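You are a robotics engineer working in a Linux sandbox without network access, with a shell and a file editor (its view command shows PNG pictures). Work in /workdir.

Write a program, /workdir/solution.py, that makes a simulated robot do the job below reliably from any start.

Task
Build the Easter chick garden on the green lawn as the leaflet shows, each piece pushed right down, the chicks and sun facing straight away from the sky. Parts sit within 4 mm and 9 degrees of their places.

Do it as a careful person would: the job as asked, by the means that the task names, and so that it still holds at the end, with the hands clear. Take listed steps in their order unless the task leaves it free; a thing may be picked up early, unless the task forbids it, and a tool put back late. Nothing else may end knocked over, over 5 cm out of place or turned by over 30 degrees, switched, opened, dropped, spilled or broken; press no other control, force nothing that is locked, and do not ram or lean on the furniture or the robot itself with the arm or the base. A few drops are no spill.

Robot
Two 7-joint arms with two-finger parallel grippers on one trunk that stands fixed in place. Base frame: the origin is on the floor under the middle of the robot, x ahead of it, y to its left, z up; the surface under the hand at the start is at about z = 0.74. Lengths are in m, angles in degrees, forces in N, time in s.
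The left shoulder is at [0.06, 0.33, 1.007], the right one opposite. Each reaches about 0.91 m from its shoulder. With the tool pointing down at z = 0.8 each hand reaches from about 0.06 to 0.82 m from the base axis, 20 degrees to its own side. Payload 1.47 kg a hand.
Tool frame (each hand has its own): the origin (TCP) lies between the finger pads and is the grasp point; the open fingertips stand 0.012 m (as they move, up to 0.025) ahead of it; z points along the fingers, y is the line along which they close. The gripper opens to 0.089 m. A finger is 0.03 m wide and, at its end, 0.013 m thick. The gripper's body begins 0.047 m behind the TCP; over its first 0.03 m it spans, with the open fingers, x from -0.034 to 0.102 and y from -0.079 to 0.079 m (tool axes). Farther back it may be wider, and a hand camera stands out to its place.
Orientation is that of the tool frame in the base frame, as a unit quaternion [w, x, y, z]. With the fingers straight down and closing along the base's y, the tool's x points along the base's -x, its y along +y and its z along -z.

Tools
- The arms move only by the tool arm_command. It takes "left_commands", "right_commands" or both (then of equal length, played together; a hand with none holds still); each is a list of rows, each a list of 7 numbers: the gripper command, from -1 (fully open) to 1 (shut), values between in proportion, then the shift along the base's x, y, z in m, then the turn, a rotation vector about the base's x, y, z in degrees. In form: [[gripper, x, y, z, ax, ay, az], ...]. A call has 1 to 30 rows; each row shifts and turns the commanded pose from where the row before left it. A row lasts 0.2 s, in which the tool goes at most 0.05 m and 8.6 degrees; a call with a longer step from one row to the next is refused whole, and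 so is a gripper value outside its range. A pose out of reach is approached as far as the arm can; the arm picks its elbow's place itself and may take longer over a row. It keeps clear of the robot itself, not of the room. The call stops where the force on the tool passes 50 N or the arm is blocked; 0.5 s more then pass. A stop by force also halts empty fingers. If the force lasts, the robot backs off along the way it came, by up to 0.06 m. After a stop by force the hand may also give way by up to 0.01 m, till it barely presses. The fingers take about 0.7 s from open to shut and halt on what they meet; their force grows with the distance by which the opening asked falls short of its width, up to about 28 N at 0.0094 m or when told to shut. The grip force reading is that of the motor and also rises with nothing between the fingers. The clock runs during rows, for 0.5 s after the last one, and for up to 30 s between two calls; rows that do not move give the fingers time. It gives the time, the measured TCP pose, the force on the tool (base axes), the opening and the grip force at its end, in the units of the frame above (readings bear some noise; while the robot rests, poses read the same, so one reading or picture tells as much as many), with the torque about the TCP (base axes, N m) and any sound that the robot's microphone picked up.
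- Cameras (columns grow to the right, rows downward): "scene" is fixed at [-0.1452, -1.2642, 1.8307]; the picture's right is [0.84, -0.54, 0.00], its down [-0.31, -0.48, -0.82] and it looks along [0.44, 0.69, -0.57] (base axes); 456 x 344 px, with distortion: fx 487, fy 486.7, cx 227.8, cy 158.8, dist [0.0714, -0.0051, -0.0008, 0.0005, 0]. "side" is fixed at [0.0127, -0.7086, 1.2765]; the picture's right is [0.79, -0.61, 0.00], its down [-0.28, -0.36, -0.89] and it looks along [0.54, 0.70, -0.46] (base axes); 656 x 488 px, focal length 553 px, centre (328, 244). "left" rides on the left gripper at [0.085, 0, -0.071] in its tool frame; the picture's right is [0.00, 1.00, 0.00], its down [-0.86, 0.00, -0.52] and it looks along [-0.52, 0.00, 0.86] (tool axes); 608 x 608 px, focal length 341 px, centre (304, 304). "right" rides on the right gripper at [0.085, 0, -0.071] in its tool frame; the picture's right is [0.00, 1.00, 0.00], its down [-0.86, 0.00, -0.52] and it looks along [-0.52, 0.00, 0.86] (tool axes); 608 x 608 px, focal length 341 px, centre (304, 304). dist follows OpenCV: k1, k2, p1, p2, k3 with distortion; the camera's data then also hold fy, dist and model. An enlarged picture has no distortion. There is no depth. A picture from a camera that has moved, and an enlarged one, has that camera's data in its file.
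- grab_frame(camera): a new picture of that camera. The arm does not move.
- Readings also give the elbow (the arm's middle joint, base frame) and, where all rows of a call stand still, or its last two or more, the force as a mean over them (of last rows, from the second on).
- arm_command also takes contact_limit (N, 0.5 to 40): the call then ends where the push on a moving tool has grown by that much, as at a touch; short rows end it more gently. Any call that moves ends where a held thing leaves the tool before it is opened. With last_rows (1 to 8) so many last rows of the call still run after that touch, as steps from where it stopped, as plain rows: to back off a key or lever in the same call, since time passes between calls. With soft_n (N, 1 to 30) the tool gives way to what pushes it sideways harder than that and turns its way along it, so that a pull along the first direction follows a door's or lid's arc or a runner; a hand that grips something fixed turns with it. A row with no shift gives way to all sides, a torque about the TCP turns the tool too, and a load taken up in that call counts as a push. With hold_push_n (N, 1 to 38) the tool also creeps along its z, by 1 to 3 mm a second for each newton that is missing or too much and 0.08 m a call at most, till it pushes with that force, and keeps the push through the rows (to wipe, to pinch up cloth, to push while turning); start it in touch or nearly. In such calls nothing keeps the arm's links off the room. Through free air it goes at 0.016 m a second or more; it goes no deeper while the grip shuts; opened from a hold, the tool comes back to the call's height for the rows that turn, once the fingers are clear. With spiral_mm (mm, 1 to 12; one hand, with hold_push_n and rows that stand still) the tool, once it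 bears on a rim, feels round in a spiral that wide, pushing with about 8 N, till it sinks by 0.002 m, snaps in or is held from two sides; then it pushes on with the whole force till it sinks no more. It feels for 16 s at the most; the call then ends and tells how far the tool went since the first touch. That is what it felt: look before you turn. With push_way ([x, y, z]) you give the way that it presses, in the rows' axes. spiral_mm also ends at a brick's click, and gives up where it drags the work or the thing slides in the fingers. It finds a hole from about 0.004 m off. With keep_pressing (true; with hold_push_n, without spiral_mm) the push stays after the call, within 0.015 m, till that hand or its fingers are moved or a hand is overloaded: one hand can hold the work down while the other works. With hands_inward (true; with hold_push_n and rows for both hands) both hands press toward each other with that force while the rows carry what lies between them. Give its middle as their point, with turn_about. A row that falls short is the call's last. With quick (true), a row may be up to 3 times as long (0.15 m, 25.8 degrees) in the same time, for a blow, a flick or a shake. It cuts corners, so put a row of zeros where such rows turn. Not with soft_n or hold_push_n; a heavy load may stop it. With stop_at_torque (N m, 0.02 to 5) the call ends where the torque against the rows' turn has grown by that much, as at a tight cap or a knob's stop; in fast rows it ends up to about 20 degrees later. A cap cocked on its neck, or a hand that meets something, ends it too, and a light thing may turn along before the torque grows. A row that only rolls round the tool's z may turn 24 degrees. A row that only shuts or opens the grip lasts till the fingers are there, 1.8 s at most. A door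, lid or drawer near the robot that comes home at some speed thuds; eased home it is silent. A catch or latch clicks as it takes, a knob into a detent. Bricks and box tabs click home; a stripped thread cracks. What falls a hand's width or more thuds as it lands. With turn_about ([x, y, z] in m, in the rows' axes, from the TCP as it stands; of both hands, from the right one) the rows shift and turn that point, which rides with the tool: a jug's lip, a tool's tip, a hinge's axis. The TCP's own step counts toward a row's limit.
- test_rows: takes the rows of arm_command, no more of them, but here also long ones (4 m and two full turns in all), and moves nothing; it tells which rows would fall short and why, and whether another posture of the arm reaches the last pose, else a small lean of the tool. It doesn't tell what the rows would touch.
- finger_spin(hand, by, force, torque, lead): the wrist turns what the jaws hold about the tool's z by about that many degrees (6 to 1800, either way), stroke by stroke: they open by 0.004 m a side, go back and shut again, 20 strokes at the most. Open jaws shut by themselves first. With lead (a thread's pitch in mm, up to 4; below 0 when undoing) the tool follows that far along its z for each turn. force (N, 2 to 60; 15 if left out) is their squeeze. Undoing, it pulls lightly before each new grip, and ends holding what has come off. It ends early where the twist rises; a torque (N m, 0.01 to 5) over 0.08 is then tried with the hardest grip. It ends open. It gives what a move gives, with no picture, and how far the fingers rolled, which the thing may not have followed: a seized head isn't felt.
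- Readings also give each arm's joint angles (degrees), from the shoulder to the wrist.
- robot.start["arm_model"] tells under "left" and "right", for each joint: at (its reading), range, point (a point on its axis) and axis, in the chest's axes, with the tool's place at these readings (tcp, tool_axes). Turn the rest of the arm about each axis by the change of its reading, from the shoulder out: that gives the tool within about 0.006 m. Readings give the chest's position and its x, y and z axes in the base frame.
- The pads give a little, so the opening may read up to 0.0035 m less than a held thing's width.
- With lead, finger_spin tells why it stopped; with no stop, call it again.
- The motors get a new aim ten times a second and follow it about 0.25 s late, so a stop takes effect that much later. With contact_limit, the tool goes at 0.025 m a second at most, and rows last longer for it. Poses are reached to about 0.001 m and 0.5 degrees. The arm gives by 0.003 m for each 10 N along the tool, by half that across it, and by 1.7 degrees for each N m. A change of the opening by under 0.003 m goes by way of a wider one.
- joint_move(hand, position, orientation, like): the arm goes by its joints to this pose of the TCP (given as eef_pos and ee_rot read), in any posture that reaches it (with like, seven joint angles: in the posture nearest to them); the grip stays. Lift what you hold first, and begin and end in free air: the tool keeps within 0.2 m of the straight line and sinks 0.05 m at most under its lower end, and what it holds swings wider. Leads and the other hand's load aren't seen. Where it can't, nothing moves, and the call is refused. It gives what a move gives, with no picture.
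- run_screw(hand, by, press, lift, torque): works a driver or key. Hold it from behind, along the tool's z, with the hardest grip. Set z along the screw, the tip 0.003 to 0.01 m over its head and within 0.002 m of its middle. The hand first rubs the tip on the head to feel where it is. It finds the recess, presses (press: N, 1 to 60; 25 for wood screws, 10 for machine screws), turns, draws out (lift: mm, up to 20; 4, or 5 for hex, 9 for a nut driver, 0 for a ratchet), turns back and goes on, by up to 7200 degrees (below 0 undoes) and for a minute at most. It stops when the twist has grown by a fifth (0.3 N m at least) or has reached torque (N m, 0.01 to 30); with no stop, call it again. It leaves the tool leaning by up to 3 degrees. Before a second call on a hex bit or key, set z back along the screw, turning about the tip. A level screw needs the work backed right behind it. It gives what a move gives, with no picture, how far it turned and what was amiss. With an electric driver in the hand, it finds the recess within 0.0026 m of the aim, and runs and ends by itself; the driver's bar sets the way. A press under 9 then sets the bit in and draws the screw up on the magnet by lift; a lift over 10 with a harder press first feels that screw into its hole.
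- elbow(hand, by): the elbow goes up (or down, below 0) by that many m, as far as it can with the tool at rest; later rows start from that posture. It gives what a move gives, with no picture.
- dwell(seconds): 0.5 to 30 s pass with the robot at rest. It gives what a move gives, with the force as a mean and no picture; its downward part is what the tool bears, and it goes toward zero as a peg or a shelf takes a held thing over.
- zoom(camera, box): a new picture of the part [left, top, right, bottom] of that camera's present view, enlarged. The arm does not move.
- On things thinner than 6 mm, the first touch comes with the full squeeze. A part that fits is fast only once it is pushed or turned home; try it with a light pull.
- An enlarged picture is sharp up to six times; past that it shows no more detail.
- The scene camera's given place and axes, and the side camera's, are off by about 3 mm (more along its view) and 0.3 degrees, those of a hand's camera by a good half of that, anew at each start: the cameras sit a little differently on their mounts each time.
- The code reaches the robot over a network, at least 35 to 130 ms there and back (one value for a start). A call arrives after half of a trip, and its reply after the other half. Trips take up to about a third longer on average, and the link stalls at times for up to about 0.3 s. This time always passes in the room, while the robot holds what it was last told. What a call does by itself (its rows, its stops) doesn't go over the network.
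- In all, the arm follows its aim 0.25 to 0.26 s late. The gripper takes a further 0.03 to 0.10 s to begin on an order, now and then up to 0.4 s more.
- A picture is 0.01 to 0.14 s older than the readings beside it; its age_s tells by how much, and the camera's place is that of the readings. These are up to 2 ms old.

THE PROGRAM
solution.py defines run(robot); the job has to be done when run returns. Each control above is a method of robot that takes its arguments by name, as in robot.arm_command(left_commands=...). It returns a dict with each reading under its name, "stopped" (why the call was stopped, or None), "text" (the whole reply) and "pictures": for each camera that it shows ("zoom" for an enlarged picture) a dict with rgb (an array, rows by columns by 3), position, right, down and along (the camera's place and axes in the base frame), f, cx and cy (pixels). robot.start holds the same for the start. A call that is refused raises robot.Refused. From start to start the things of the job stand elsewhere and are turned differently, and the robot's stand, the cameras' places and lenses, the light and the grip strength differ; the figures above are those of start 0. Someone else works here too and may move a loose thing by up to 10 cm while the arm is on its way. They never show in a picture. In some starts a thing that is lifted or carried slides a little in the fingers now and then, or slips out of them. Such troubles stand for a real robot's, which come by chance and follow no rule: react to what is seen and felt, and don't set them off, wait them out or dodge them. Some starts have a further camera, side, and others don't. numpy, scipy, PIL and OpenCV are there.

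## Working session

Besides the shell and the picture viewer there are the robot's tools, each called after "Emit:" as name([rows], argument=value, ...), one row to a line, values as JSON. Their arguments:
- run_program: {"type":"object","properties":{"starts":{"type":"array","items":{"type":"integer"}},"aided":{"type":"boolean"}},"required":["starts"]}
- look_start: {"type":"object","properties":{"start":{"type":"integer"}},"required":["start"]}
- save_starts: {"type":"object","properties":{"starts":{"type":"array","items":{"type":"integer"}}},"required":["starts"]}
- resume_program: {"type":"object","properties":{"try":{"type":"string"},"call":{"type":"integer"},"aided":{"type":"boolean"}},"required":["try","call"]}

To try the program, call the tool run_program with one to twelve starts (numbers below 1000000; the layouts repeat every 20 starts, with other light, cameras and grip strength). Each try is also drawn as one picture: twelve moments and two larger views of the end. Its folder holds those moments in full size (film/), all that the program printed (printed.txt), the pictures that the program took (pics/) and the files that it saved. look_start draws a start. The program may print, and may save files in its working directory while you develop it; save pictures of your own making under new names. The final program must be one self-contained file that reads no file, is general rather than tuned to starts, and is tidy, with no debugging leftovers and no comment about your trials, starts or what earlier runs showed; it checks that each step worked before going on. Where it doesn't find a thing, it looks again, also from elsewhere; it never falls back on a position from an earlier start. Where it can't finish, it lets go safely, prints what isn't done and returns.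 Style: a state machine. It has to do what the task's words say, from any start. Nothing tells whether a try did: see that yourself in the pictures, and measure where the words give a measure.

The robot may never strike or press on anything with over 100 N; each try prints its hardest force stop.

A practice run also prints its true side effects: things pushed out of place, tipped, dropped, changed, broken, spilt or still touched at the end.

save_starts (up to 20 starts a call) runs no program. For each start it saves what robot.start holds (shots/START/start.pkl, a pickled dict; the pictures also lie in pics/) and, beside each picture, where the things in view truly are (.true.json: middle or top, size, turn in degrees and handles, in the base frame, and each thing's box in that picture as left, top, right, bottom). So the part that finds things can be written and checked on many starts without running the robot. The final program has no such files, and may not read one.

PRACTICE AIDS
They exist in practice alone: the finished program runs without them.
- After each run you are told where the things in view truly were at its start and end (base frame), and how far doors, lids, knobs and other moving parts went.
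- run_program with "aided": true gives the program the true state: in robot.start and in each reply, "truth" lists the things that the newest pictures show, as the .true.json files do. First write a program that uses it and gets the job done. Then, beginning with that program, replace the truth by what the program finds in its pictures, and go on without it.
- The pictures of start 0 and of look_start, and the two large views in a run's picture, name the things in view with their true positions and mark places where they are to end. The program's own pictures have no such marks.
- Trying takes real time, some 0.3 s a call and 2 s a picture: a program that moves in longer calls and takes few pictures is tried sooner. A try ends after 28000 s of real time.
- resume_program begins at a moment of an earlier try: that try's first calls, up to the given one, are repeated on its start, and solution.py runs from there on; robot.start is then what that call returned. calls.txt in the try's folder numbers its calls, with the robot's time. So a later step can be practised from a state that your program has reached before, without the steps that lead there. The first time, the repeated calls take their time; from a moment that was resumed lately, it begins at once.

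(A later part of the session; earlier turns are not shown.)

```bash
cd /workdir && cat src/p1.py src/p2.py src/p3.py
```

```text
"""Builds the Easter chick garden.

Lengths are in mm, angles in degrees, and a pose is a 4 x 4 matrix in the base frame.
"""
import itertools
from collections import namedtuple
from contextlib import suppress
from dataclasses import dataclass
from functools import cached_property, lru_cache
from operator import itemgetter

import cv2
import numpy as np
from numpy.linalg import inv, norm
from scipy import ndimage
from scipy.optimize import least_squares
from scipy.spatial import ConvexHull, cKDTree
from scipy.spatial.transform import Rotation

first = itemgetter(0)


# ---------------------------------------------------------------- poses

def shift(x=0, y=0, z=0):
    pose = np.eye(4)
    pose[:3, 3] = x, y, z
    return pose


def spin(vector):
    pose = np.eye(4)
    pose[:3, :3] = Rotation.from_rotvec(vector, degrees=True).as_matrix()
    return pose


def turn(axis, angle):
    return spin(np.eye(3)['xyz'.index(axis)] * angle)


def twist(six):
    return shift(*six[:3]) @ spin(six[3:6])


def moved(pose, offsets):
    """The pose, shifted by each of the offsets."""
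    poses = np.repeat(pose[None], len(offsets), axis=0)
    poses[:, :3, 3] += offsets
    return poses


def rotvec(pose):
    return Rotation.from_matrix(pose[:3, :3]).as_rotvec(degrees=True)


def apply(pose, points):
    return np.asarray(points) @ pose[:3, :3].T + pose[:3, 3]


def unit(vectors):
    return vectors / norm(vectors, axis=-1, keepdims=True)


def wrap(angle, period=360):
    return (angle + period / 2) % period - period / 2


def yaw_of(pose):
    """The turn about z that is left when the lean is taken out."""
    return np.degrees(np.arctan2(pose[1, 0] - pose[0, 1], pose[0, 0] + pose[1, 1]))


def lean_of(pose):
    return np.degrees(np.arccos(np.clip(pose[2, 2], -1, 1)))


def is_near(pose, other, distance, angle):
    miss = inv(pose) @ other
    return norm(miss[:3, 3]) < distance and norm(rotvec(miss)) < angle


def swing(pose, point, start, end):
    """The pose, turned about one of its points so that its direction start comes to lie along end."""
    start = pose[:3, :3] @ start
    axis = np.cross(start, end)
    angle = np.degrees(np.arctan2(norm(axis), start @ end))
    pivot = shift(*apply(pose, point))
    return pivot @ spin(axis * angle / (norm(axis) + 1e-12)) @ inv(pivot) @ pose


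def upright(pose, point):
    return swing(pose, point, (0, 0, 1), (0, 0, 1))


def span(half, step):
    return np.arange(-int(half / step), int(half / step) + 1) * step


def grid(xs, ys, zs):
    return np.array(list(itertools.product(xs, ys, zs)), float)


def dome(count, lowest):
    """Directions spread evenly over the part of a sphere above z = lowest."""
    ups, angles = np.linspace(lowest, 1, count, endpoint=False), np.arange(count) * np.pi * (3 - 5 ** .5)
    return np.c_[np.sqrt(1 - ups ** 2) * np.cos(angles), np.sqrt(1 - ups ** 2) * np.sin(angles), ups]


# ---------------------------------------------------------------- the kit

PLAIN = ''   # the colour of parts that pictures are not asked about


class Solid:
    """A thing made of convex parts, each given as (colour, corners)."""

    def __init__(self, parts):
        hulls = [ConvexHull(corners) for _, corners in parts]
        faces = [np.unique(hull.equations.round(6), axis=0) for hull in hulls]
        self.colours = np.array([colour for colour, _ in parts])
        self.parts = [hull.points[hull.vertices] for hull in hulls]
        self.corners = np.vstack(self.parts)
        self.low, self.high = self.corners.min(0), self.corners.max(0)
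        self.middle, self.radius = (self.low + self.high) / 2, norm(self.high - self.low) / 2
        self.faces = np.vstack(faces)
        self.first_face = np.cumsum([0] + [len(f) for f in faces[:-1]])
        self.hulls = hulls

    def cast(self, pose, eye, rays):
        """How far each ray (row) goes till it meets each part (column)."""
        slope = rays @ pose[:3, :3] @ self.faces[:, :3].T
        reach = -(self.faces @ np.r_[apply(inv(pose), eye), 1]) / (slope + 1e-12)
        enter = np.maximum.reduceat(np.where(slope < 0, reach, 0), self.first_face, axis=1)
        leave = np.minimum.reduceat(np.where(slope >= 0, reach, np.inf), self.first_face, axis=1)
        return np.where(enter < leave, enter, np.inf)

    @cached_property
    def skin(self):
        """Points spread over the outer surface, as {colour: (points, normals)}."""
        dice, skin = np.random.default_rng(0), {}
        for colour in sorted(set(self.colours)):
            hulls = [hull for hull, c in zip(self.hulls, self.colours) if c == colour]
            facets = np.vstack([hull.points[hull.simplices] for hull in hulls])
            normals = np.vstack([hull.equations[:, :3] for hull in hulls])
            area = norm(np.cross(facets[:, 1] - facets[:, 0], facets[:, 2] - facets[:, 0]), axis=1)
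            drawn = dice.choice(len(area), 2000, p=area / area.sum())
            points = np.einsum('nk,nkd->nd', dice.dirichlet((1, 1, 1), 2000), facets[drawn])
            depth = (points + .01 * normals[drawn]) @ self.faces[:, :3].T + self.faces[:, 3]
            outer = np.maximum.reduceat(depth, self.first_face, axis=1).min(1) > 0
            skin[colour] = points[outer], normals[drawn][outer]
        return skin

    @cached_property
    def cloud(self):
        """The outer surface, thinned to a point every few mm."""
        points = np.vstack([self.corners] + [points for points, _ in self.skin.values()])
        return points[np.unique((points / 4).round(), axis=0, return_index=True)[1]]


def lathe(*profile, sides=20):
    angles = np.arange(sides) * 2 * np.pi / sides
    return np.array([(r * np.cos(a), r * np.sin(a), z) for z, r in profile for a in angles])


def ball(centre, radius, lowest=-90):
    angles = np.radians(np.linspace(lowest, 90, 9))
    return lathe(*zip(radius * np.sin(angles), radius * np.cos(angles))) + centre


def peg(depth, top=1):
    return lathe((-depth, 1.7), (2.5 - depth, 3), (top, 3), sides=12)


def plate(outline, faces):
    return np.array([(x, y, z) for x, z in outline for y in faces], float)


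def picket(x, half, top, taper, blunt, faces):
    return plate([(x + side * dx, z) for side in (-1, 1)
                  for dx, z in ((half, 1), (half, top - taper), (blunt, top))], faces)


def pair(colour, corners):
    return [(colour, np.array(corners) * (side, 1, 1)) for side in (-1, 1)]


Grip = namedtuple('Grip', 'point axis width')   # where the fingers close, along what, and on how much
THIN = 10                                       # what is thinner lies flat against the pads


def across(height, width, angles=range(0, 180, 15)):
    """Grips across a piece's upright axis, turned by these angles from y."""
    return [Grip((0, 0, height), turn('z', angle)[:3, 1], width) for angle in angles]


def through(height, width):
    """Grips from all sides on a ball whose middle is at that height."""
    return [Grip((0, 0, height), axis, width) for axis in dome(80, 0)]


def on_faces(thickness, *spots):
    return [Grip((x, 0, z), (0, 1, 0), thickness) for x, z in spots]


@dataclass(eq=False)
class Kind:
    """A sort of piece. Its origin lies where it is seated; z is up and it faces along -y."""
    name: str
    solid: Solid
    grips: list             # for a piece that stands in a hole or slot
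    spare_grips: list       # for one that does not
    period: int = 0         # turn after which it looks the same; 0 if round
    flat: bool = False      # stands on a tab in a slot, not on a peg

    @property
    def depth(self):
        return -self.solid.low[2]

    @property
    def colour(self):
        return self.solid.colours[0]

    @property
    def core(self):
        """The middle of what has its main colour."""
        return self.solid.skin[self.colour][0].mean(0)


def tulip(colour):
    blossom = lathe((28, 3), (31, 8.5), (37, 11.2), (46, 11.2), (54, 9.5))
    solid = Solid([(colour, blossom), ('stem', peg(16, 29))])
    return Kind(colour + ' tulip', solid, across(43.5, 22), across(42, 22) + across(10, 6))


RED, PURPLE, PINK = tulip('red'), tulip('purple'), tulip('pink')
NEST = Kind('nest', Solid([
    ('raffia', lathe((0, 16), (4, 22), (8, 25.5), (17, 25.5), (21, 23.5))),
    ('wood', peg(14))]), across(15, 50), across(13, 50) + across(-9, 6))
EGG = Kind('egg', Solid([
    ('blue', lathe((0, 8), (4, 11.5), (9, 14), (15, 15), (22, 14.4), (28, 12.8), (33, 10.2),
                   (37, 6.8), (39.3, 3.5), (40.2, 0))),
    ('wood', peg(9.7))]), across(25, 30), across(18, 30) + across(10, 30))
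SUN = Kind('sun', Solid([
    ('gold', apply(shift(z=100) @ turn('x', 90), lathe((-4, 19.5), (4, 19.5)))),
    *[('gold', apply(shift(z=100) @ turn('y', angle), plate([(-4, 18), (4, 18), (0, 28.5)], (-1, 1))))
      for angle in range(0, 360, 30)],
    ('green', lathe((0, 11), (3, 11), (7, 9), (10, 4))),
    ('wood', peg(14, 82))]), on_faces(8, (0, 102)), on_faces(8, (0, 102)) + across(45, 6), 180)
SKY = Kind('sky', Solid([
    ('blue', grid((-125, 125), (-2.5, 2.5), (-16, 124))),
    ('green', grid((-125, 125), (-2.55, -2.5), (-16, 11))),
    (PLAIN, grid((-125, 125), (-2.55, -2.5), (11, 21)))]), on_faces(5, (0, 108)),
    on_faces(5, (0, 108), (-70, 108), (70, 108), (-110, 54), (110, 54), (0, 0)), 360, True)
BODY = Kind('chick body', Solid([
    ('yellow', lathe((0, 12), (4, 16.3), (10, 19.5), (18, 20.7), (26, 19.8), (33, 17.2),
                     (39, 13), (44.3, 7.8))),
    *pair('yellow', [(x, y, z) for x in (21, 23)
                     for y, z in ((-9.5, 20), (-6, 27), (2, 29.5), (19, 20), (-2, 12.5), (-7, 14))]),
    ('yellow', [(x, y, z) for x in (-2, 2) for y, z in ((16, 20), (16, 29), (30, 34.5), (30, 32))]),
    *pair('orange', [(x, y, z) for z in (0, 2) for x, y in ((6.5, -10), (11.3, -21), (18.7, -23))]),
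    *pair('orange', [(x, y, z) for z in (0, 2) for x, y in ((6.5, -10), (11.3, -21), (6.5, -26.5))]),
    ('wood', peg(13.7))]), across(23.5, 46, [90]),
    across(20, 46, [90]) + through(20, 43) + across(-9, 6), 360)
HEAD = Kind('chick head', Solid([
    ('yellow', ball((0, 0, 13.3), 15.9, -57)),
    ('orange', [(-4.8, -14.5, 12.3), (4.8, -14.5, 12.3), (0, -14.5, 7.5), (0, -14.5, 17.1),
                (0, -25.5, 12.3)]),
    *pair(PLAIN, ball((7.4, -11, 20.3), 3.4)),
    ('wood', peg(13))]), across(16.5, 31, [75, 90, 105]), through(13.3, 31) + across(-9, 6), 360)
WICKET = Kind('wicket', Solid([
    *[('pink', picket(x, 5, top, 4, 2, (-1.5, 1.5))) for x, top in ((-18, 47), (-6, 55), (6, 55), (18, 47))],
    ('pink', grid((-23, 23), (-1.5, 1.5), (-16, 1)))]), on_faces(3, (0, 45)),
    on_faces(3, (0, 45), (-12, 20), (12, 20), (0, -5)) + across(2, 46, [90]), 180, True)
PANEL = Kind('fence panel', Solid([
    *[(colour, picket(x, 6, 55, 8, 0, faces)) for x in np.linspace(-49, 49, 6)
      for colour, faces in (('light', (-1.5, -1.4)), ('light', (1.4, 1.5)), ('dark', (-1.4, 1.4)))],
    *[('light', grid((-49, 49), (-1.5, 1.5), rail)) for rail in ((11, 18), (31, 38))],
    (PLAIN, grid((-55, 55), (-1.5, 1.5), (-16, 1)))]), on_faces(3, (0, 43.5)),
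    on_faces(3, (0, 43.5), (-39, 43.5), (39, 43.5), (-44, 24), (44, 24), (0, -5))
    + [Grip((x, 0, 19.5), (0, 0, 1), 71) for x in (-39.2, 0, 39.2)], 180, True)

# The leaflet, step by step: piece, its place in the lawn's frame (the sky is toward +y), its turn.
LEAFLET = [
    (NEST, (-4, 50, 0), 0), (EGG, (-4, 50, 13.5), 0), (SUN, (108, 68, 0), 0), (SKY, (0, 98, 0), 0),
    (RED, (-112, 60, 0), 0), (PURPLE, (-62, 62, 0), 0), (PINK, (55, 60, 0), 0),
    (PURPLE, (-112, -60, 0), 0), (RED, (112, -60, 0), 0),
    (BODY, (-72, -5, 0), 0), (BODY, (72, -5, 0), 0), (BODY, (0, -40, 0), 0),
    (HEAD, (-72, -5, 44.3), 0), (HEAD, (72, -5, 44.3), 0), (HEAD, (0, -40, 44.3), 0),
    (WICKET, (0, -98, 0), 0), (PANEL, (-88, -98, 0), 0), (PANEL, (88, -98, 0), 0),
    (PANEL, (-148, -5, 0), 90), (PANEL, (148, -5, 0), 90)]
HOLES = np.array([place for kind, place, _ in LEAFLET if not kind.flat and place[2] == 0], float)
LAWN_SIZE = np.array([320, 220])
TABLE_HEIGHT, LAWN_HEIGHT, TRAY_HEIGHT = 740, 40, 27


# ---------------------------------------------------------------- the hands

def fingertip(gap):
    """How far the fingertips stand ahead of the tool's origin."""
    return np.interp(gap, (30, 50, 70, 89), (25, 23.5, 19.5, 12))


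@lru_cache(maxsize=None)
def hand_boxes(gap):
    """The gripper and wrist as boxes in the tool frame, each (low corner, high corner)."""
    half, tip = gap / 2, fingertip(gap)
    fingers = [((-16, half, tip - 39), (16, half + 6.5, tip)),
               ((-8, half, tip - 39), (8, half + 13, tip - 6)),
               ((-14, half, -47), (14, half + 32, tip - 39)),
               ((-7, 50, -88), (7, 87, -42))]
    boxes = [np.sort(np.array(box) * (1, side, 1), axis=0) for box in fingers for side in (-1, 1)]
    return np.array(boxes + [((-26, -50, -150), (26, 50, -47)), ((-38, -50, -260), (38, 50, -75)),
                             ((-57, -30, -119), (-32, 30, -82)), ((30, -13, -99), (111, 13, -65)),
                             ((-110, -110, -300), (110, 110, -200))])


@lru_cache(maxsize=None)
def hand_corners(gap):
    return np.vstack([grid(*box.T) for box in hand_boxes(gap)])


@lru_cache(maxsize=None)
def hand_solid(gap, boxes=9):
    """The first so many boxes of the gripper: two are the pads, nine may stand in a camera's way."""
    return Solid([(PLAIN, grid(*box.T)) for box in hand_boxes(gap)[:boxes]])


# ---------------------------------------------------------------- seeing

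# Hue, how far it may be off, and the least saturation.
HUES = {'red': (2, 12, .55), 'orange': (24, 12, .5), 'raffia': (24, 9, .4), 'wood': (34, 16, .17),
        'gold': (38, 13, .66), 'yellow': (52, 12, .45), 'green': (115, 30, .28), 'stem': (127, 12, .28),
        'blue': (214, 22, .28), 'purple': (274, 22, .28), 'pink': (338, 20, .22)}


def ramp(values, zero, one):
    return np.clip((values - zero) / (one - zero), 0, 1)


def colour_cast(rgb):
    """The tint of what should be grey in a picture of much of the room."""
    rgb = cv2.GaussianBlur(rgb.astype(np.float32), (0, 0), .6)
    grey = rgb[(rgb.min(2) > .7 * rgb.max(2)) & (rgb.max(2) > 75)]
    return np.median(grey / grey.mean(1, keepdims=True), axis=0) if len(grey) > 1000 else 1


class View:
    """A picture from a hand camera, with the pose that it was taken from."""

    def __init__(self, picture, mount=np.eye(4), cast=1, screens=()):
        self.rgb, self.cast = picture['rgb'], cast
        self.nominal = shift(*np.array(picture['position']) * 1000)
        self.nominal[:3, :3] = np.array([picture['right'], picture['down'], picture['along']]).T
        self.pose = self.nominal @ mount
        self.focal = picture['f']
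        self.centre = np.array([picture['cx'], picture['cy']]) - .5
        self.size = self.rgb.shape[0]
        self.screens = list(screens)
        self.maps, self.blank = {}, np.zeros((self.size, self.size), np.uint8)

    @property
    def eye(self):
        return self.pose[:3, 3]

    @cached_property
    def hsv(self):
        rgb = cv2.GaussianBlur((self.rgb / self.cast / 255).astype(np.float32), (0, 0), .6)
        return cv2.split(cv2.cvtColor(rgb, cv2.COLOR_RGB2HSV))

    def likeness(self, colour):
        """For each pixel, from 0 to 1, how much it looks like that colour."""
        if colour not in self.maps:
            hue, saturation, value = self.hsv
            if colour in HUES:
                middle, width, least = HUES[colour]
                like = (ramp(abs(wrap(hue - middle)), width + 4, width - 4) * ramp(value, .08, .14)
                        * ramp(saturation, least - .1, least + .1))
            elif colour == 'grey':
                like = ramp(saturation, .35, .25)
            else:
                contrast = value / (cv2.GaussianBlur(value, (0, 0), self.focal / 80) + .01)
                like = (ramp(contrast, 1, .8) if colour == 'dark'
                        else ramp(contrast, 1, 1.15) * ramp(saturation, .4, .25))
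            self.maps[colour] = like.astype(np.float32)
        return self.maps[colour]

    def blank_out(self, things):
        """Leaves what these (solid, pose) cover out of all later votes."""
        for solid, pose in things:
            for corners in solid.parts:
                pixels = self.project(apply(pose, corners)).clip(-1e4, 1e4).astype(np.int32)
                cv2.fillConvexPoly(self.blank, cv2.convexHull(pixels), 1)
        self.blank = cv2.dilate(self.blank, np.ones((5, 5)))

    def merit(self, colour, blur):
        """For each pixel, how far it speaks for or against a thing of that colour being there."""
        if (colour, blur) not in self.maps:
            merit = np.where(self.blank, 0, self.likeness(colour) - .25).astype(np.float32)
            self.maps[colour, blur] = cv2.GaussianBlur(merit, (0, 0), blur * self.focal) if blur else merit
        return self.maps[colour, blur]

    def project(self, points):
        local = (points - self.eye) @ self.pose[:3, :3]
        return self.centre + self.focal * local[..., :2] / np.maximum(local[..., 2:], 1)

    def cells(self, x, y, z):
        """The rows and columns at which points, given in the camera's frame, are shown."""
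        scale = self.focal / np.maximum(z, 1)
        return tuple(np.clip(value * scale + float(centre + .5), 0, self.size - 1).astype(np.int32)
                     for value, centre in zip((y, x), self.centre[::-1]))

    def rays(self, pixels):
        return unit(np.c_[(pixels - self.centre) / self.focal, np.ones(len(pixels))] @ self.pose[:3, :3].T)

    def on_plane(self, pixels, plane):
        """Where the pixels' rays meet the plane z = 0 of a pose, as x and y of that pose."""
        eye, rays = apply(inv(plane), self.eye), self.rays(pixels) @ plane[:3, :3]
        return (eye - rays * eye[2] / rays[:, 2:])[:, :2]

    def inside(self, pixels):
        return ((pixels > 2) & (pixels < self.size - 3)).all(-1)

    def shows(self, points):
        """Whether the points are in the picture, beside the open fingers and not too far off."""
        pixels = self.project(points)
        across, down = ((pixels - self.centre) / self.focal).T
        return (self.inside(pixels) & (down < np.where(abs(across) < .3, .7, .1))
                & (norm(points - self.eye, axis=-1) < 1.3 * self.focal))

    def read(self, colour, pixels):
        return ndimage.map_coordinates(self.likeness(colour), (pixels[..., 1], pixels[..., 0]), order=1)


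def vote(solid, views, poses, floor=-np.inf):
    """For each pose of the solid: how far its surface above floor shows the right colours."""
    total, middles = np.zeros(len(poses)), poses[:, :3] @ np.r_[solid.middle, 1]
    for view in views:
        seen = view.shows(middles)
        local = (inv(view.pose)[:3] @ poses[seen]).astype(np.float32)
        toward_eye = np.einsum('nij,ni->nj', poses[seen, :3, :3], view.eye - middles[seen])
        toward_eye = (toward_eye * 300 ** 2 / norm(toward_eye, axis=1, keepdims=True) ** 3).astype(np.float32)
        for colour in solid.skin.keys() - {PLAIN}:
            points, normals = solid.skin[colour]
            above = np.nonzero(points[:, 2] > floor)[0][:60]
            points = np.c_[points[above], np.ones(len(above))].astype(np.float32)
            cells = view.cells(*(local[:, k] @ points.T for k in range(3)))
            facing = np.maximum(toward_eye @ normals[above].T.astype(np.float32), 0)
            total[seen] += (facing * view.merit(colour, 0)[cells]).sum(1)
    return total


def best_vote(solid, views, attitudes, offsets, floor=-np.inf):
    """For each offset of the solid: the best vote over the attitudes, and which one got it."""
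    votes = np.array([vote(solid, views, moved(attitude, offsets), floor) for attitude in attitudes])
    return votes.max(0), votes.argmax(0)


def outline(solid, pose, view, screens):
    """Points of the solid at which the view should show one of its colours ending.

    Gives the points (solid's frame), the outward directions in the picture and the colours.
    screens are the (solid, pose) of other things, which may hide it.
    """
    pixels_per_mm = view.focal / norm(pose[:3, 3] - view.eye)
    points, outward, colours = [], [], []
    for colour, corners in zip(solid.colours, solid.parts):
        pixels = view.project(apply(pose, corners))
        hull = cv2.convexHull(pixels.astype(np.float32), returnPoints=False)[:, 0]
        hull = np.r_[hull, hull[0]]
        edges = np.diff(pixels[hull], axis=0)
        along = np.r_[0, np.cumsum(norm(edges, axis=1))]
        marks = np.arange(.5, count := int(np.clip(along[-1] / pixels_per_mm / 1.5, 6, 120))) * along[-1] / count
        points.append(np.stack([np.interp(marks, along, axis) for axis in corners[hull].T], 1))
        outward.append(unit(edges[np.searchsorted(along, marks) - 1]) @ [[0, -1], [1, 0]])
        colours += [colour] * count
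    points, outward, colours = np.vstack(points), np.vstack(outward), np.array(colours)
    pixels = view.project(apply(pose, points))
    keep = view.inside(pixels) & (colours != PLAIN)
    screens = [(screen, place) for screen, place in screens
               if ((extent := view.project(apply(place, screen.corners))).min(0) < pixels.max(0) + 9).all()
               and (extent.max(0) > pixels.min(0) - 9).all()]
    for side in (-1, 1):
        rays = view.rays(pixels + side * .7 * pixels_per_mm * outward)
        reach = solid.cast(pose, view.eye, rays)
        met = np.where(np.isfinite(reach.min(1)), solid.colours[reach.argmin(1)], 'nothing')
        keep &= (met == colours) if side < 0 else (met != colours) & (met != PLAIN)
        for screen, place in screens:
            keep &= screen.cast(place, view.eye, rays).min(1) > norm(apply(pose, points) - view.eye, axis=1)
    return points[keep], outward[keep], colours[keep]


SIDES = dome(300, -.998)


@lru_cache(maxsize=None)
def rims(solid):
    """The solid's outline as seen from each of the SIDES: points, outward directions, colour numbers."""
    view = View(dict(rgb=np.zeros((1200, 1200, 3)), position=(0, 0, -.3), right=(1, 0, 0), down=(0, 1, 0),
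                     along=(0, 0, 1), f=900, cx=600, cy=600))
    table = []
    for side in SIDES:
        pose = swing(shift(*-solid.middle), solid.middle, side, (0, 0, -1))
        points, outward, colours = outline(solid, pose, view, [])
        if len(points) < 12:
            points, outward, colours = np.zeros((1, 3)), np.zeros((1, 2)), solid.colours
        some = np.linspace(0, len(points) - 1, 48).astype(int)
        table.append((points[some].astype(np.float32), (outward[some] @ pose[:2, :3]).astype(np.float32),
                      np.searchsorted(list(solid.skin), colours[some])))
    return [np.array(column) for column in zip(*table)]


def rim_vote(solid, views, poses, blur):
    """For each pose of the solid: how far its colours end along its outline, in pictures blurred by that many mm."""
    total, middles = np.zeros(len(poses)), poses[:, :3] @ np.r_[solid.middle, 1]
    for view in views:
        seen = view.shows(middles)
        sides = (np.einsum('nij,ni->nj', poses[seen, :3, :3], view.eye - middles[seen]) @ SIDES.T).argmax(1)
        points, outward, colours = (column[sides] for column in rims(solid))
        local = (inv(view.pose)[:3] @ poses[seen]).astype(np.float32)
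        merits = np.array([view.merit(colour, blur / 300) for colour in solid.skin])
        for sign in (-1, 1):
            spots = local[..., :3] @ (points + sign * blur * outward).transpose(0, 2, 1) + local[..., 3:]
            total[seen] -= sign * merits[(colours, *view.cells(*spots.transpose(1, 0, 2)))].mean(1)
    return total


def climb(solid, views, poses, blurs):
    """Moves each pose by ever smaller random steps to a better vote; gives the poses, the best first."""
    dice, middle = np.random.default_rng(0), np.r_[solid.middle, 1]
    for blur in np.repeat(blurs, 3).tolist():
        trials = np.repeat(poses, 50, axis=0)
        steps = dice.normal(size=(len(trials), 6)) * dice.random((len(trials), 1)) * blur
        steps[::50] = 0
        middles = trials[:, :3] @ middle + steps[:, :3]
        trials[:, :3, :3] = Rotation.from_rotvec(steps[:, 3:] * 3 / solid.radius).as_matrix() @ trials[:, :3, :3]
        trials[:, :3, 3] += middles - trials[:, :3] @ middle
        votes = rim_vote(solid, views, trials, blur).reshape(-1, 50)
        poses = trials[np.arange(0, len(trials), 50) + votes.argmax(1)]
    return poses[np.argsort(-votes.max(1))]


def find_edges(view, pixels, outward, colours, reach):
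    """Along each outward line: the pixel where the colour ends, and how clearly it does."""
    steps = np.arange(-reach - 2, reach + 2, .5)
    lines = pixels[:, None] + steps[:, None] * outward[:, None]
    like = np.zeros(lines.shape[:2])
    for colour in set(colours):
        like[colours == colour] = view.read(colour, lines[colours == colour])
    drop = np.maximum(like[:, :-8] + like[:, 2:-6] - like[:, 6:-2] - like[:, 8:], 0) / 2
    steps = steps[4:-4]
    rating = drop * np.exp(-(steps / reach) ** 2 / 2)
    peak = steps[rating.argmax(1)]
    share = drop ** 2 * (abs(steps - peak[:, None]) <= 2) + 1e-9
    return pixels + outward * (share @ steps / share.sum(1))[:, None], drop[np.arange(len(drop)), rating.argmax(1)]


def fit(solid, guess, views, screens, freedom):
    """Lays the solid's outline on the pictures.

    freedom tells how far each shift and turn of the guess may be off. Gives the pose and the share
    of the outline that the pictures bear out.
    """
    change, freedom = np.zeros(6), np.array(freedom, float)
    for reach in (5, 3, 2, 1.2, 1.2):
        pose, matches = guess @ twist(change), []
        for view in views:
            points, outward, colours = outline(solid, pose, view, screens + view.screens)
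            if len(points):
                scale = view.focal / norm(pose[:3, 3] - view.eye)
                edges, clear = find_edges(view, view.project(apply(pose, points)), outward, colours,
                                          max(reach * scale, 2.5))
                matches.append((view, points, outward / scale, edges, clear))
        if sum(len(match[1]) for match in matches) < 12:
            return guess, 0
        clear = np.concatenate([match[4] for match in matches])

        def misses(x):
            return np.concatenate([((view.project(apply(guess @ twist(x), points)) - edges) * outward).sum(1)
                                   for view, points, outward, edges, _ in matches])

        slopes = np.array([misses(change + 1e-3 * e) - misses(change) for e in np.eye(6)]).T / 1e-3
        for _ in range(6):
            miss = misses(change)
            weight = ramp(clear, .15, .6) / (1 + (miss / (.3 * reach)) ** 2)
            change = change - np.linalg.solve((slopes.T * weight) @ slopes + np.diag(freedom ** -2.),
                                              slopes.T @ (weight * miss) + change / freedom ** 2)
    return guess @ twist(change), np.sum((clear > .25) & (abs(misses(change)) < 1)) / (len(clear) + 20)


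def holes_in(view):
    """The middles of the small round dark spots that green surrounds."""
    brightness = view.rgb[..., 1].astype(float)
    green = view.likeness('green') > .5
    if green.sum() < 1000:
        return np.zeros((0, 2))
    green &= brightness > .55 * np.median(brightness[green])
    spots = []
    for x, y, w, h, area in cv2.connectedComponentsWithStats((~green).astype(np.uint8))[2][1:]:
        if (area >= max(10, .55 * w * h) and max(w, h) <= min(2 * min(w, h), .05 * view.focal)
                and view.inside(np.array([(x - 1, y - 1), (x + w + 1, y + h + 1)])).all()):
            patch = brightness[y - 3:y + h + 3, x - 3:x + w + 3]
            darkness = ramp(patch / np.median(np.r_[patch[0], patch[-1]]), .85, .4)
            if darkness.sum() > 8:
                spots.append(np.array(ndimage.center_of_mass(darkness))[::-1] + (x - 3, y - 3))
    return np.array(spots).reshape(-1, 2)


def match_lawn(view):
    """The lawn's rough pose from the pattern of its holes, or None."""
    level = TABLE_HEIGHT + LAWN_HEIGHT
    spots = view.on_plane(holes_in(view), shift(z=level)) @ (1, 1j)
    pattern = HOLES[:, :2] @ (1, 1j)
    best, lawn = 7.5, None
    for (a, b), (p, q) in itertools.product(itertools.combinations(spots, 2), itertools.permutations(pattern, 2)):
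        factor = (b - a) / (q - p)
        if abs(abs(factor) - 1) < .15:
            rating = ramp(abs((a + factor * (pattern - p))[:, None] - spots).min(1), 5, 2).sum()
            if rating > best:
                middle = np.array([(a - factor * p).real, (a - factor * p).imag, level])
                best = rating
                lawn = shift(*view.eye + (middle - view.eye) / abs(factor)) @ turn('z', np.angle(factor, deg=True))
    return lawn


def calibrate(views, lawn):
    """From one hand's views of the holes: the lawn's pose, the camera's true mount and the misfit."""
    sightings = []
    for view in views:
        pixels = holes_in(view)
        gaps = norm(view.on_plane(pixels, lawn)[:, None] - HOLES[:, :2], axis=2)
        near = gaps.min(1) < 12
        sightings.append((view, pixels[near], HOLES[gaps.argmin(1)[near], :2]))

    def misses(x):
        for view in views:
            view.pose = view.nominal @ twist(x[6:])
        return np.concatenate([(view.on_plane(pixels, lawn @ twist(x)) - holes).ravel()
                               for view, pixels, holes in sightings] + [.02 * x[6:]])

    x = least_squares(misses, np.zeros(12), loss='soft_l1', f_scale=.1).x
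    enough = sum(len(pixels) >= 4 for _, pixels, _ in sightings) >= 3
    return lawn @ twist(x), twist(x[6:]), np.median(abs(misses(x))) if enough else np.inf
```

```bash
cd /workdir && cat src/p4.py src/p5.py
```

```text
# ---------------------------------------------------------------- finding pieces

TABLE = np.arange(260, 830, 4.), np.arange(-560, 560, 4.)   # where the arms can get at things
GROUND = Solid([(PLAIN, grid((-400, 400), (-400, 400), (-40, 0)))])
LAWN = Solid([(PLAIN, grid((-.5, .5), (-.5, .5), (-1, 0)) * (*LAWN_SIZE, LAWN_HEIGHT))])
SEEN, SURE = .2, .3                                         # shares of an outline that pictures bear out


@dataclass(eq=False)
class Piece:
    kind: Kind
    pose: np.ndarray
    support: float = 0          # below SEEN, it has to be looked for
    home: np.ndarray = None     # where it stood on its tray

    @property
    def points(self):
        return apply(self.pose, self.kind.solid.cloud)

    @property
    def middle(self):
        return apply(self.pose, self.kind.solid.middle)

    @property
    def standing(self):
        return lean_of(self.pose) < 15

    def overlaps(self, other):
        return cKDTree(self.points).query(other.points)[0].min() < 3


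def match(kind, guess, views, others, freedom):
    """The piece as the views show it near the guess, where the others may hide parts of it."""
    screens = [(other.kind.solid, other.pose) for other in others if other.support >= SEEN]
    if lean_of(guess) < 15:
        screens.append((GROUND, guess))
    freedom = *freedom[:5], freedom[5] if kind.period else .1
    return Piece(kind, *fit(kind.solid, guess, views, screens, freedom))


def yaws(kind, half=180):
    """Turns about z, fine enough for a vote."""
    if not kind.period:
        return [np.eye(4)]
    step = np.clip(200 / kind.solid.high[0], 2, 10)
    return [turn('z', angle) for angle in span(min(half, kind.period / 2), step)]


def locate(kind, guess, views, others):
    """The piece that stands about where it was guessed."""
    views = [view for view in views if view.shows(apply(guess, kind.core))]
    attitudes = [guess @ yaw for yaw in yaws(kind, 10 if kind.flat else 180)]
    offsets = grid(span(max(6, .4 * kind.solid.high[0]), 1.5), span(6, 1.5), [0]) @ guess[:3, :3].T
    votes, which = best_vote(kind.solid, views, attitudes, offsets, floor=0)
    guess = shift(*offsets[votes.argmax()]) @ attitudes[which[votes.argmax()]]
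    return match(kind, guess, views, others, (5, 5, 2, 1, 1, 10))


def show_colour(colour, points, views, blot):
    """Whether at least two of the views, and most that see them, show the colour near the points."""
    shown, seen = np.zeros(len(points)), np.zeros(len(points))
    for view in views:
        inside = view.shows(points)
        near = cv2.dilate(view.likeness(colour), np.ones((int(view.focal * blot) + 1,) * 2))
        shown[inside] += near[tuple(view.project(points[inside]).astype(int).T[::-1])] > .5
        seen += inside
    return (shown >= 2) & (shown >= .6 * seen)


def search(kind, views, level, others, count):
    """Up to count pieces of a kind that stand at that level, besides the others."""
    cells = grid(*TABLE, [level])
    likely = show_colour(kind.colour, cells + kind.grips[0].point, views, .017)
    attitudes = yaws(kind)
    votes, which = np.zeros(len(cells)), np.zeros(len(cells), int)
    votes[likely], which[likely] = best_vote(kind.solid, views, attitudes, cells[likely], floor=0)
    peaks = votes - .7 * ndimage.gaussian_filter(votes.clip(0).reshape(len(TABLE[0]), -1), 4).ravel()
    cells, which, peaks = cells[votes > 2], which[votes > 2], peaks[votes > 2]
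    found = []
    for _ in range(count):
        left, candidates = peaks.copy(), []
        for other in others + found:
            left[cKDTree(other.points[:, :2]).query(cells[:, :2])[0] < 8] = 0
        while len(candidates) < 5 and left.max(initial=0) > 0:
            best = left.argmax()
            left[norm(cells - cells[best], axis=1) < 15] = 0
            candidates.append(locate(kind, shift(*cells[best]) @ attitudes[which[best]], views, others + found))
        candidates = [piece for piece in candidates
                      if piece.support > SURE and not any(piece.overlaps(other) for other in others + found)]
        if not candidates:
            break
        found.append(max(candidates, key=lambda piece: piece.support))
        found[-1].home = found[-1].pose
    return found


def seek(piece, reach, views, others, relief):
    """The best match for a piece within reach of where it was last known, in whatever attitude."""
    kind = piece.kind
    cells = grid(piece.middle[0] + span(reach, 5), piece.middle[1] + span(reach, 5), np.arange(2, 110, 6))
    cells[:, 2] += relief.under(cells)
    for view in views:
        view.blank_out([(other.kind.solid, other.pose) for other in others if other.support >= SEEN] + view.screens)
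        view.screens.append((LAWN, relief.lawn))
    found = [match(kind, pose, views, others, (5, 5, 5, 10, 10, 10))
             for pose in (piece.pose, *likely_poses(kind, cells, views))]
    log('      seek', kind.name, [(*p.middle.round().astype(int).tolist(), round(lean_of(p.pose)), round(float(p.support), 2)) for p in found])
    return max(found, key=lambda piece: piece.support)


def likely_poses(kind, cells, views):
    """The few poses that suit the views best, of all that have the piece's core near one of the cells."""
    solid, promise = kind.solid, np.zeros(len(cells))
    for view in views:
        inside = view.shows(cells)
        promise[inside] += view.merit(kind.colour, .015)[tuple(view.project(cells[inside]).astype(int).T[::-1])]
    chance = promise.clip(1e-6) ** 3
    poses = moved(np.eye(4), np.random.default_rng(0).choice(cells, 40000, p=chance / chance.sum()))
    poses[:, :3, :3] = Rotation.random(len(poses), random_state=0).as_matrix()
    poses = poses @ shift(*-kind.core)
    poses = distinct(kind, poses[np.argsort(-rim_vote(solid, views, poses, 5))], 100, 15)
    poses = distinct(kind, climb(solid, views, poses, (5, 3)), 25, 8)
    upended = poses[:10] @ shift(*kind.core) @ turn('x', 180) @ shift(*-kind.core)
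    poses = distinct(kind, climb(solid, views, np.r_[poses, upended], (3, 1.5, 1.5)), 35, 6)
    return np.r_[poses[:3], poses[poses[:, :3, 2] @ poses[0, :3, 2] < 0][:2]]


def distinct(kind, poses, count, apart):
    """The first poses that differ from each other."""
    high = kind.solid.high * (1, 0, 1) if kind.period else kind.solid.high * (0, 0, 1)
    marks = poses[:, :3] @ np.c_[[high, kind.solid.low * (0, 1 if kind.period else 0, 1)], [1, 1]].T
    left, chosen = np.ones(len(poses), bool), []
    while len(chosen) < count and left.any():
        chosen.append(left.argmax())
        left &= norm(marks - marks[chosen[-1]], axis=1).max(1) > apart
    return poses[chosen]


class Relief:
    """The heights of the table, the trays and the lawn."""

    def __init__(self, lawn, views, pieces):
        table, shape = lawn[2, 3] - LAWN_HEIGHT, (len(TABLE[0]), -1)
        self.lawn, self.cells = lawn, grid(*TABLE, [table + TRAY_HEIGHT])
        covered = self.near(np.vstack([piece.points for piece in pieces]), 9).reshape(shape)
        grey = show_colour('grey', self.cells, views, 0).reshape(shape)
        patches = ndimage.label(ndimage.binary_fill_holes(ndimage.median_filter(covered | grey, 5)))[0]
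        trays = np.isin(patches, patches[covered]) & (patches > 0)
        on_lawn = (abs(apply(inv(lawn), self.cells)[:, :2]) < LAWN_SIZE / 2).all(1).reshape(shape)
        self.heights = table + np.where(on_lawn, LAWN_HEIGHT, TRAY_HEIGHT * trays)

    def near(self, points, reach):
        return cKDTree(points[:, :2]).query(self.cells[:, :2], distance_upper_bound=reach)[0] < reach

    def under(self, points):
        return self.heights[tuple(np.clip((points[..., k] - TABLE[k][0]) / 4 + .5, 0, len(TABLE[k]) - 1).astype(int)
                                  for k in (0, 1))]

    def open_spot(self, obstacles, toward):
        """A place on a tray or the lawn with much room around it, not far from toward."""
        level = ndimage.minimum_filter(self.heights, 3) == ndimage.maximum_filter(self.heights, 3)
        free = level & (self.heights > self.heights.min()) & ~self.near(obstacles, 5).reshape(level.shape)
        room = 4 * ndimage.distance_transform_edt(free).ravel()
        best = np.argmax(room - norm(self.cells[:, :2] - toward[:2], axis=1) / 10)
        return np.r_[self.cells[best, :2], self.heights.ravel()[best]]


# ---------------------------------------------------------------- the arms

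DOWN = turn('y', 180)
SHOULDER = np.array([60, 330, 1007])
EASY_REACH, REACH = 635, 642             # from the shoulder to the wrist, with the elbow still bent
STATION = 520                            # how far ahead the hands meet and show each other things
STANDOFF = 45                            # how far the empty hand comes and goes along its fingers
OPEN_TO_LEAVE = 12                       # added to the piece's width
STILL = np.zeros(6)

Hold = namedtuple('Hold', 'kind grip pose')   # a held piece, with its pose in the tool frame


class Setback(Exception):
    """A step did not go as it should."""


def tool_pose(place, heading, pitch=0):
    """Fingers down, then swung by pitch toward the heading; the camera is on the far side from it."""
    return shift(*place) @ turn('z', heading) @ turn('y', -pitch) @ DOWN


class Link:
    """The robot, and its latest readings."""

    def __init__(self, robot):
        self.robot, self.readings = robot, robot.start


class Arm:
    def __init__(self, link, name):
        self.link, self.name = link, name
        self.side = 1 if name == 'left' else -1
        self.shoulder = SHOULDER * (1, self.side, 1)
        self.command = -1.
        self.posture = list(self.reading('joint angles'))
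        self.camera = View(link.readings['pictures'][name])
        self.cast = colour_cast(self.camera.rgb)
        self.lens = inv(self.pose) @ self.camera.nominal
        self.mount = np.eye(4)                                # how the camera really sits
        self.lawn = shift(z=TABLE_HEIGHT + LAWN_HEIGHT + 5)   # the lawn's pose as this arm measures it
        self.hold = None

    # ---- readings and reach

    def reading(self, key):
        return self.link.readings[f'{self.name}_{key}']

    @property
    def pose(self):
        w, x, y, z = self.reading('ee_rot')
        pose = shift(*np.array(self.reading('eef_pos')) * 1000)
        pose[:3, :3] = Rotation.from_quat((x, y, z, w)).as_matrix()
        return pose

    @property
    def gap(self):
        return self.reading('finger_gap') * 1000

    @property
    def shape(self):
        return hand_solid(round(self.gap)), self.pose

    @property
    def ceiling(self):
        """The height above which nothing is in the way."""
        return self.lawn[2, 3] + SUN.solid.high[2] + 16

    @property
    def rest(self):
        return tool_pose((400, 380 * self.side, self.ceiling + 110), 60 * self.side)

    @property
    def heading(self):
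        """The tool's heading, counted in the turn that the wrist is in."""
        rough = self.bearing(self.pose) + self.side * (self.reading('joint angles')[6] + 185)
        return rough + wrap(yaw_of(self.pose @ DOWN) - rough)

    def bearing(self, pose):
        x, y, _ = pose[:3, 3] - self.shoulder
        return np.degrees(np.arctan2(y, x))

    def winding(self, pose):
        """How far the wrist is wound at a pose, from 0 to 360 between its stops."""
        return self.side * (yaw_of(pose @ DOWN) - self.bearing(pose)) % 360

    def unwound(self, pose, near):
        """The pose's heading, counted in a turn that the wrist can reach."""
        windings = self.winding(pose) + np.array([-360, 0, 360])
        headings = self.bearing(pose) + self.side * windings[(windings >= -25) & (windings <= 365)]
        return min(headings, key=lambda heading: abs(heading - near))

    def stretch(self, pose):
        to_shoulder = apply(inv(pose), self.shoulder) + (0, 0, 247)
        return np.hypot(to_shoulder[2], norm(to_shoulder[:2]) - 76)

    def strain(self, pose):
        """0 for an easy pose, rising toward the end of the reach and the wrist's stops."""
        stretch, lean = self.stretch(pose), lean_of(pose @ DOWN)
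        near_stop = ramp(abs(wrap(self.winding(pose) + 5)), 25 + lean, 5) * (3 + lean / 5)
        return np.inf if stretch > EASY_REACH else 10 * ramp(stretch, EASY_REACH - 45, EASY_REACH) + near_stop

    def within_reach(self, pose):
        """The pose, drawn in on the level if it is too far out."""
        while (excess := self.stretch(pose) - REACH) > .5:
            pose = shift(*excess * unit(self.shoulder[:2] - apply(pose, (0, 0, -247))[:2])) @ pose
        return pose

    def raised(self, pose, hold=None):
        """The pose, lifted if need be till the hand and what it holds are above the ceiling."""
        hold = hold or self.hold
        corners = np.vstack([hand_corners(30)] + ([apply(hold.pose, hold.kind.solid.corners)] if hold else []))
        return self.within_reach(shift(z=max(0, self.ceiling - apply(pose, corners)[:, 2].min())) @ pose)

    # ---- moving

    def send(self, rows, **limits):
        """Plays the rows; tells whether they ended at a touch."""
        rows = [[self.command, *map(float, np.r_[row[:3] / 1000, row[3:]])] for row in np.array(rows, float)]
        for start in range(0, len(rows), 30):
            self.link.readings = self.link.robot.arm_command(
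                **{self.name + '_commands': rows[start:start + 30]}, **limits)
            stopped = self.link.readings['stopped']
            if self.hold and not self.grips(self.hold):
                raise Setback('the piece has left the fingers')
            if stopped and 'changed' in stopped and limits:
                return True
            if stopped:
                raise Setback(f'the {self.name} arm stopped: {stopped}')
        return False

    def rows(self, poses, step, pause):
        """Rows that lead through the poses, turning the way that the wrist allows."""
        start, heading, rows = self.pose, self.heading, []
        for end in poses:
            new_heading = self.unwound(end, heading)
            lean, new_lean = (rotvec(turn('z', -h) @ p @ DOWN) for h, p in ((heading, start), (new_heading, end)))
            way, angle = end[:3, 3] - start[:3, 3], abs(new_heading - heading) + norm(new_lean - lean)
            count = int(np.ceil(max(norm(way) / step, angle / min(8, step / 2), 1e-3)))
            path = [start] + [
                self.within_reach(shift(*start[:3, 3] + share * way) @ turn('z', heading + share * (new_heading - heading))
                                  @ spin(lean + share * (new_lean - lean)) @ DOWN)
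                for share in np.linspace(0, 1, count + 1)[1:]]
            for a, b in zip(path, path[1:]):
                row = np.r_[b[:3, 3] - a[:3, 3], rotvec(b @ inv(a))]
                parts = int(norm(row[:3]) / 49) + 1
                rows += [row / parts] * parts
            rows += [STILL] * (pause if count > 1 else 0)
            start, heading = path[-1], new_heading
        return rows

    def is_at(self, pose):
        return is_near(self.pose, pose, 8, 4)

    def move(self, *poses, step=45, still=1, exact=True):
        """Through free air, by way of the poses."""
        for way in (poses, poses[-1:]):
            self.send(self.rows(way, step, 1) + [STILL] * still)
            if self.is_at(poses[-1]):
                return
            log('short', self.name, poses[-1][:3, 3], (inv(poses[-1]) @ self.pose)[:3, 3], rotvec(inv(poses[-1]) @ self.pose), self.reading('joint angles'))
        if exact:
            raise Setback(f'the {self.name} arm fell short')

    def travel(self, goal, **how):
        """Up, across above everything, and down to the goal."""
        if abs(self.reading('joint angles')[0]) > (160 if self.hold else 120):
            self.untwist()
        self.move(self.raised(self.pose), self.raised(goal), goal, **how)

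    def untwist(self):
        """Goes by the joints to the resting place, back in the posture that the arm started in."""
        self.move(shift(z=70) @ self.raised(self.pose), exact=False)
        pose = shift(z=60) @ self.raised(self.rest)
        log('untwist', self.name, self.reading('joint angles'))
        with suppress(self.link.robot.Refused):
            self.link.readings = self.link.robot.joint_move(
                hand=self.name, position=(pose[:3, 3] / 1000).tolist(), like=self.posture,
                orientation=np.roll(Rotation.from_matrix(pose[:3, :3]).as_quat(), 1).tolist())
        log('untwisted', self.reading('joint angles'), self.link.readings['stopped'])

    def feel(self, *poses, step, limit):
        """Slowly by way of the poses; tells whether it stopped at a touch."""
        return self.send(self.rows(poses, step, 0), contact_limit=limit)

    def settle(self, pose, point, tolerance):
        """Works a point (tool frame) closer to where the pose has it, within a tolerance for each axis."""
        for _ in range(4):
            miss = apply(pose, point) - apply(self.pose, point)
            askew = rotvec(pose @ inv(self.pose))
            if (abs(miss @ pose[:3, :3]) < tolerance).all() and norm(askew) < .8:
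                break
            if norm(askew) >= .8:
                self.send([np.r_[pose[:3, 3] - self.pose[:3, 3], askew], STILL])
            else:
                self.send([np.r_[.8 * miss, 0, 0, 0], STILL])

    def park(self):
        self.set_opening(89)
        if not self.is_at(self.rest):
            self.travel(self.rest)

    def take_post(self):
        """Goes where the camera looks level across the table, at the other hand's work."""
        self.set_opening(89)
        pose = self.viewpoint(np.array([STATION, 0, self.ceiling + 15]), 270 * self.side, 0, 420)
        if not self.is_at(pose):
            self.travel(pose)

    # ---- gripping

    def set_opening(self, width):
        self.command = float(np.clip(1 - width / 44.5, -1, 1))

    def grips(self, hold):
        return self.gap > min(.5 * hold.grip.width, 4)

    def take(self, hold):
        """Shuts the fingers on a piece whose pose in the tool frame the hold gives."""
        self.set_opening(0)
        self.send([STILL])
        self.send([STILL])
        log('gap', self.gap, 'force', self.reading('ft_force'))
        if hold.kind.flat and hold.grip.width > THIN > self.gap:   # it has stood up between the pads
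            hold = hold._replace(grip=hold.kind.grips[0]._replace(point=hold.grip.point))
        if not self.grips(hold) or self.gap > hold.grip.width + 8:
            raise Setback('the fingers did not close on the piece as they should')
        pose, (point, axis, width) = hold.pose, hold.grip
        if width < THIN:
            pose = swing(pose, point, axis, (0, np.sign(pose[1, :3] @ axis), 0))
        self.hold = hold._replace(pose=shift(y=-apply(pose, point)[1]) @ pose)

    def let_go(self):
        """Opens by degrees, so that the piece comes to rest between the pads, and backs away."""
        width, self.hold = self.gap, None
        for extra in (2, OPEN_TO_LEAVE):
            self.set_opening(width + extra)
            with suppress(Setback):
                self.send([STILL] * 3)
        self.move(self.pose @ shift(z=-STANDOFF), step=10, still=0, exact=False)

    # ---- looking

    def viewpoint(self, target, heading, elevation, distance):
        """The pose from which the camera looks past the fingers at the target."""
        pose = tool_pose((0, 0, 0), heading, 70 - elevation)
        ahead = self.lens[:3, 3] + distance * turn('y', -20)[:3, 2]
        return shift(*target - apply(pose, ahead)) @ pose

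    def look(self, target=None, radius=None):
        """A picture; with a radius, an enlarged one of that much around the target."""
        if radius is None:
            picture = self.link.robot.grab_frame(camera=self.name)['pictures'][self.name]
        else:
            camera = self.camera
            camera.pose = self.pose @ self.lens @ self.mount
            half = int(np.clip(radius * camera.focal / norm(target - camera.eye), 51, camera.size // 2))
            x, y = np.clip(camera.project(target), half, camera.size - half).astype(int).tolist()
            picture = self.link.robot.zoom(
                camera=self.name, box=[x - half, y - half, x + half, y + half])['pictures']['zoom']
        return View(picture, self.mount, self.cast, [self.shape])

    def look_from(self, target, angles, distance, radius=None):
        """Pictures of the target from each (heading toward the arm's own side, elevation) within reach."""
        views = []
        self.set_opening(89)
        for heading, elevation in angles:
            pose = self.raised(self.viewpoint(target, heading * self.side, elevation, distance))
            if self.strain(pose) == np.inf:
                pose = self.raised(self.viewpoint(target, heading * self.side, 85, distance))
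            if self.strain(pose) < np.inf:
                self.travel(pose, still=3, exact=False)
                views.append(self.look(target, radius))
        return views

    def look_round(self, target, radius):
        return self.look_from(target, ((15, 55), (100, 55), (190, 70), (280, 55)), 270, radius)

    def look_over(self, middle):
        """Pictures of the lawn, whose middle is given, and of the tray on the arm's side."""
        views = self.look_from(middle, ((10, 40), (180, 70), (270, 55)), 310)
        views += self.look_from(middle + (35, 335 * self.side, 10), ((180, 70), (90, 55), (20, 65)), 330)
        self.park()
        return views
```

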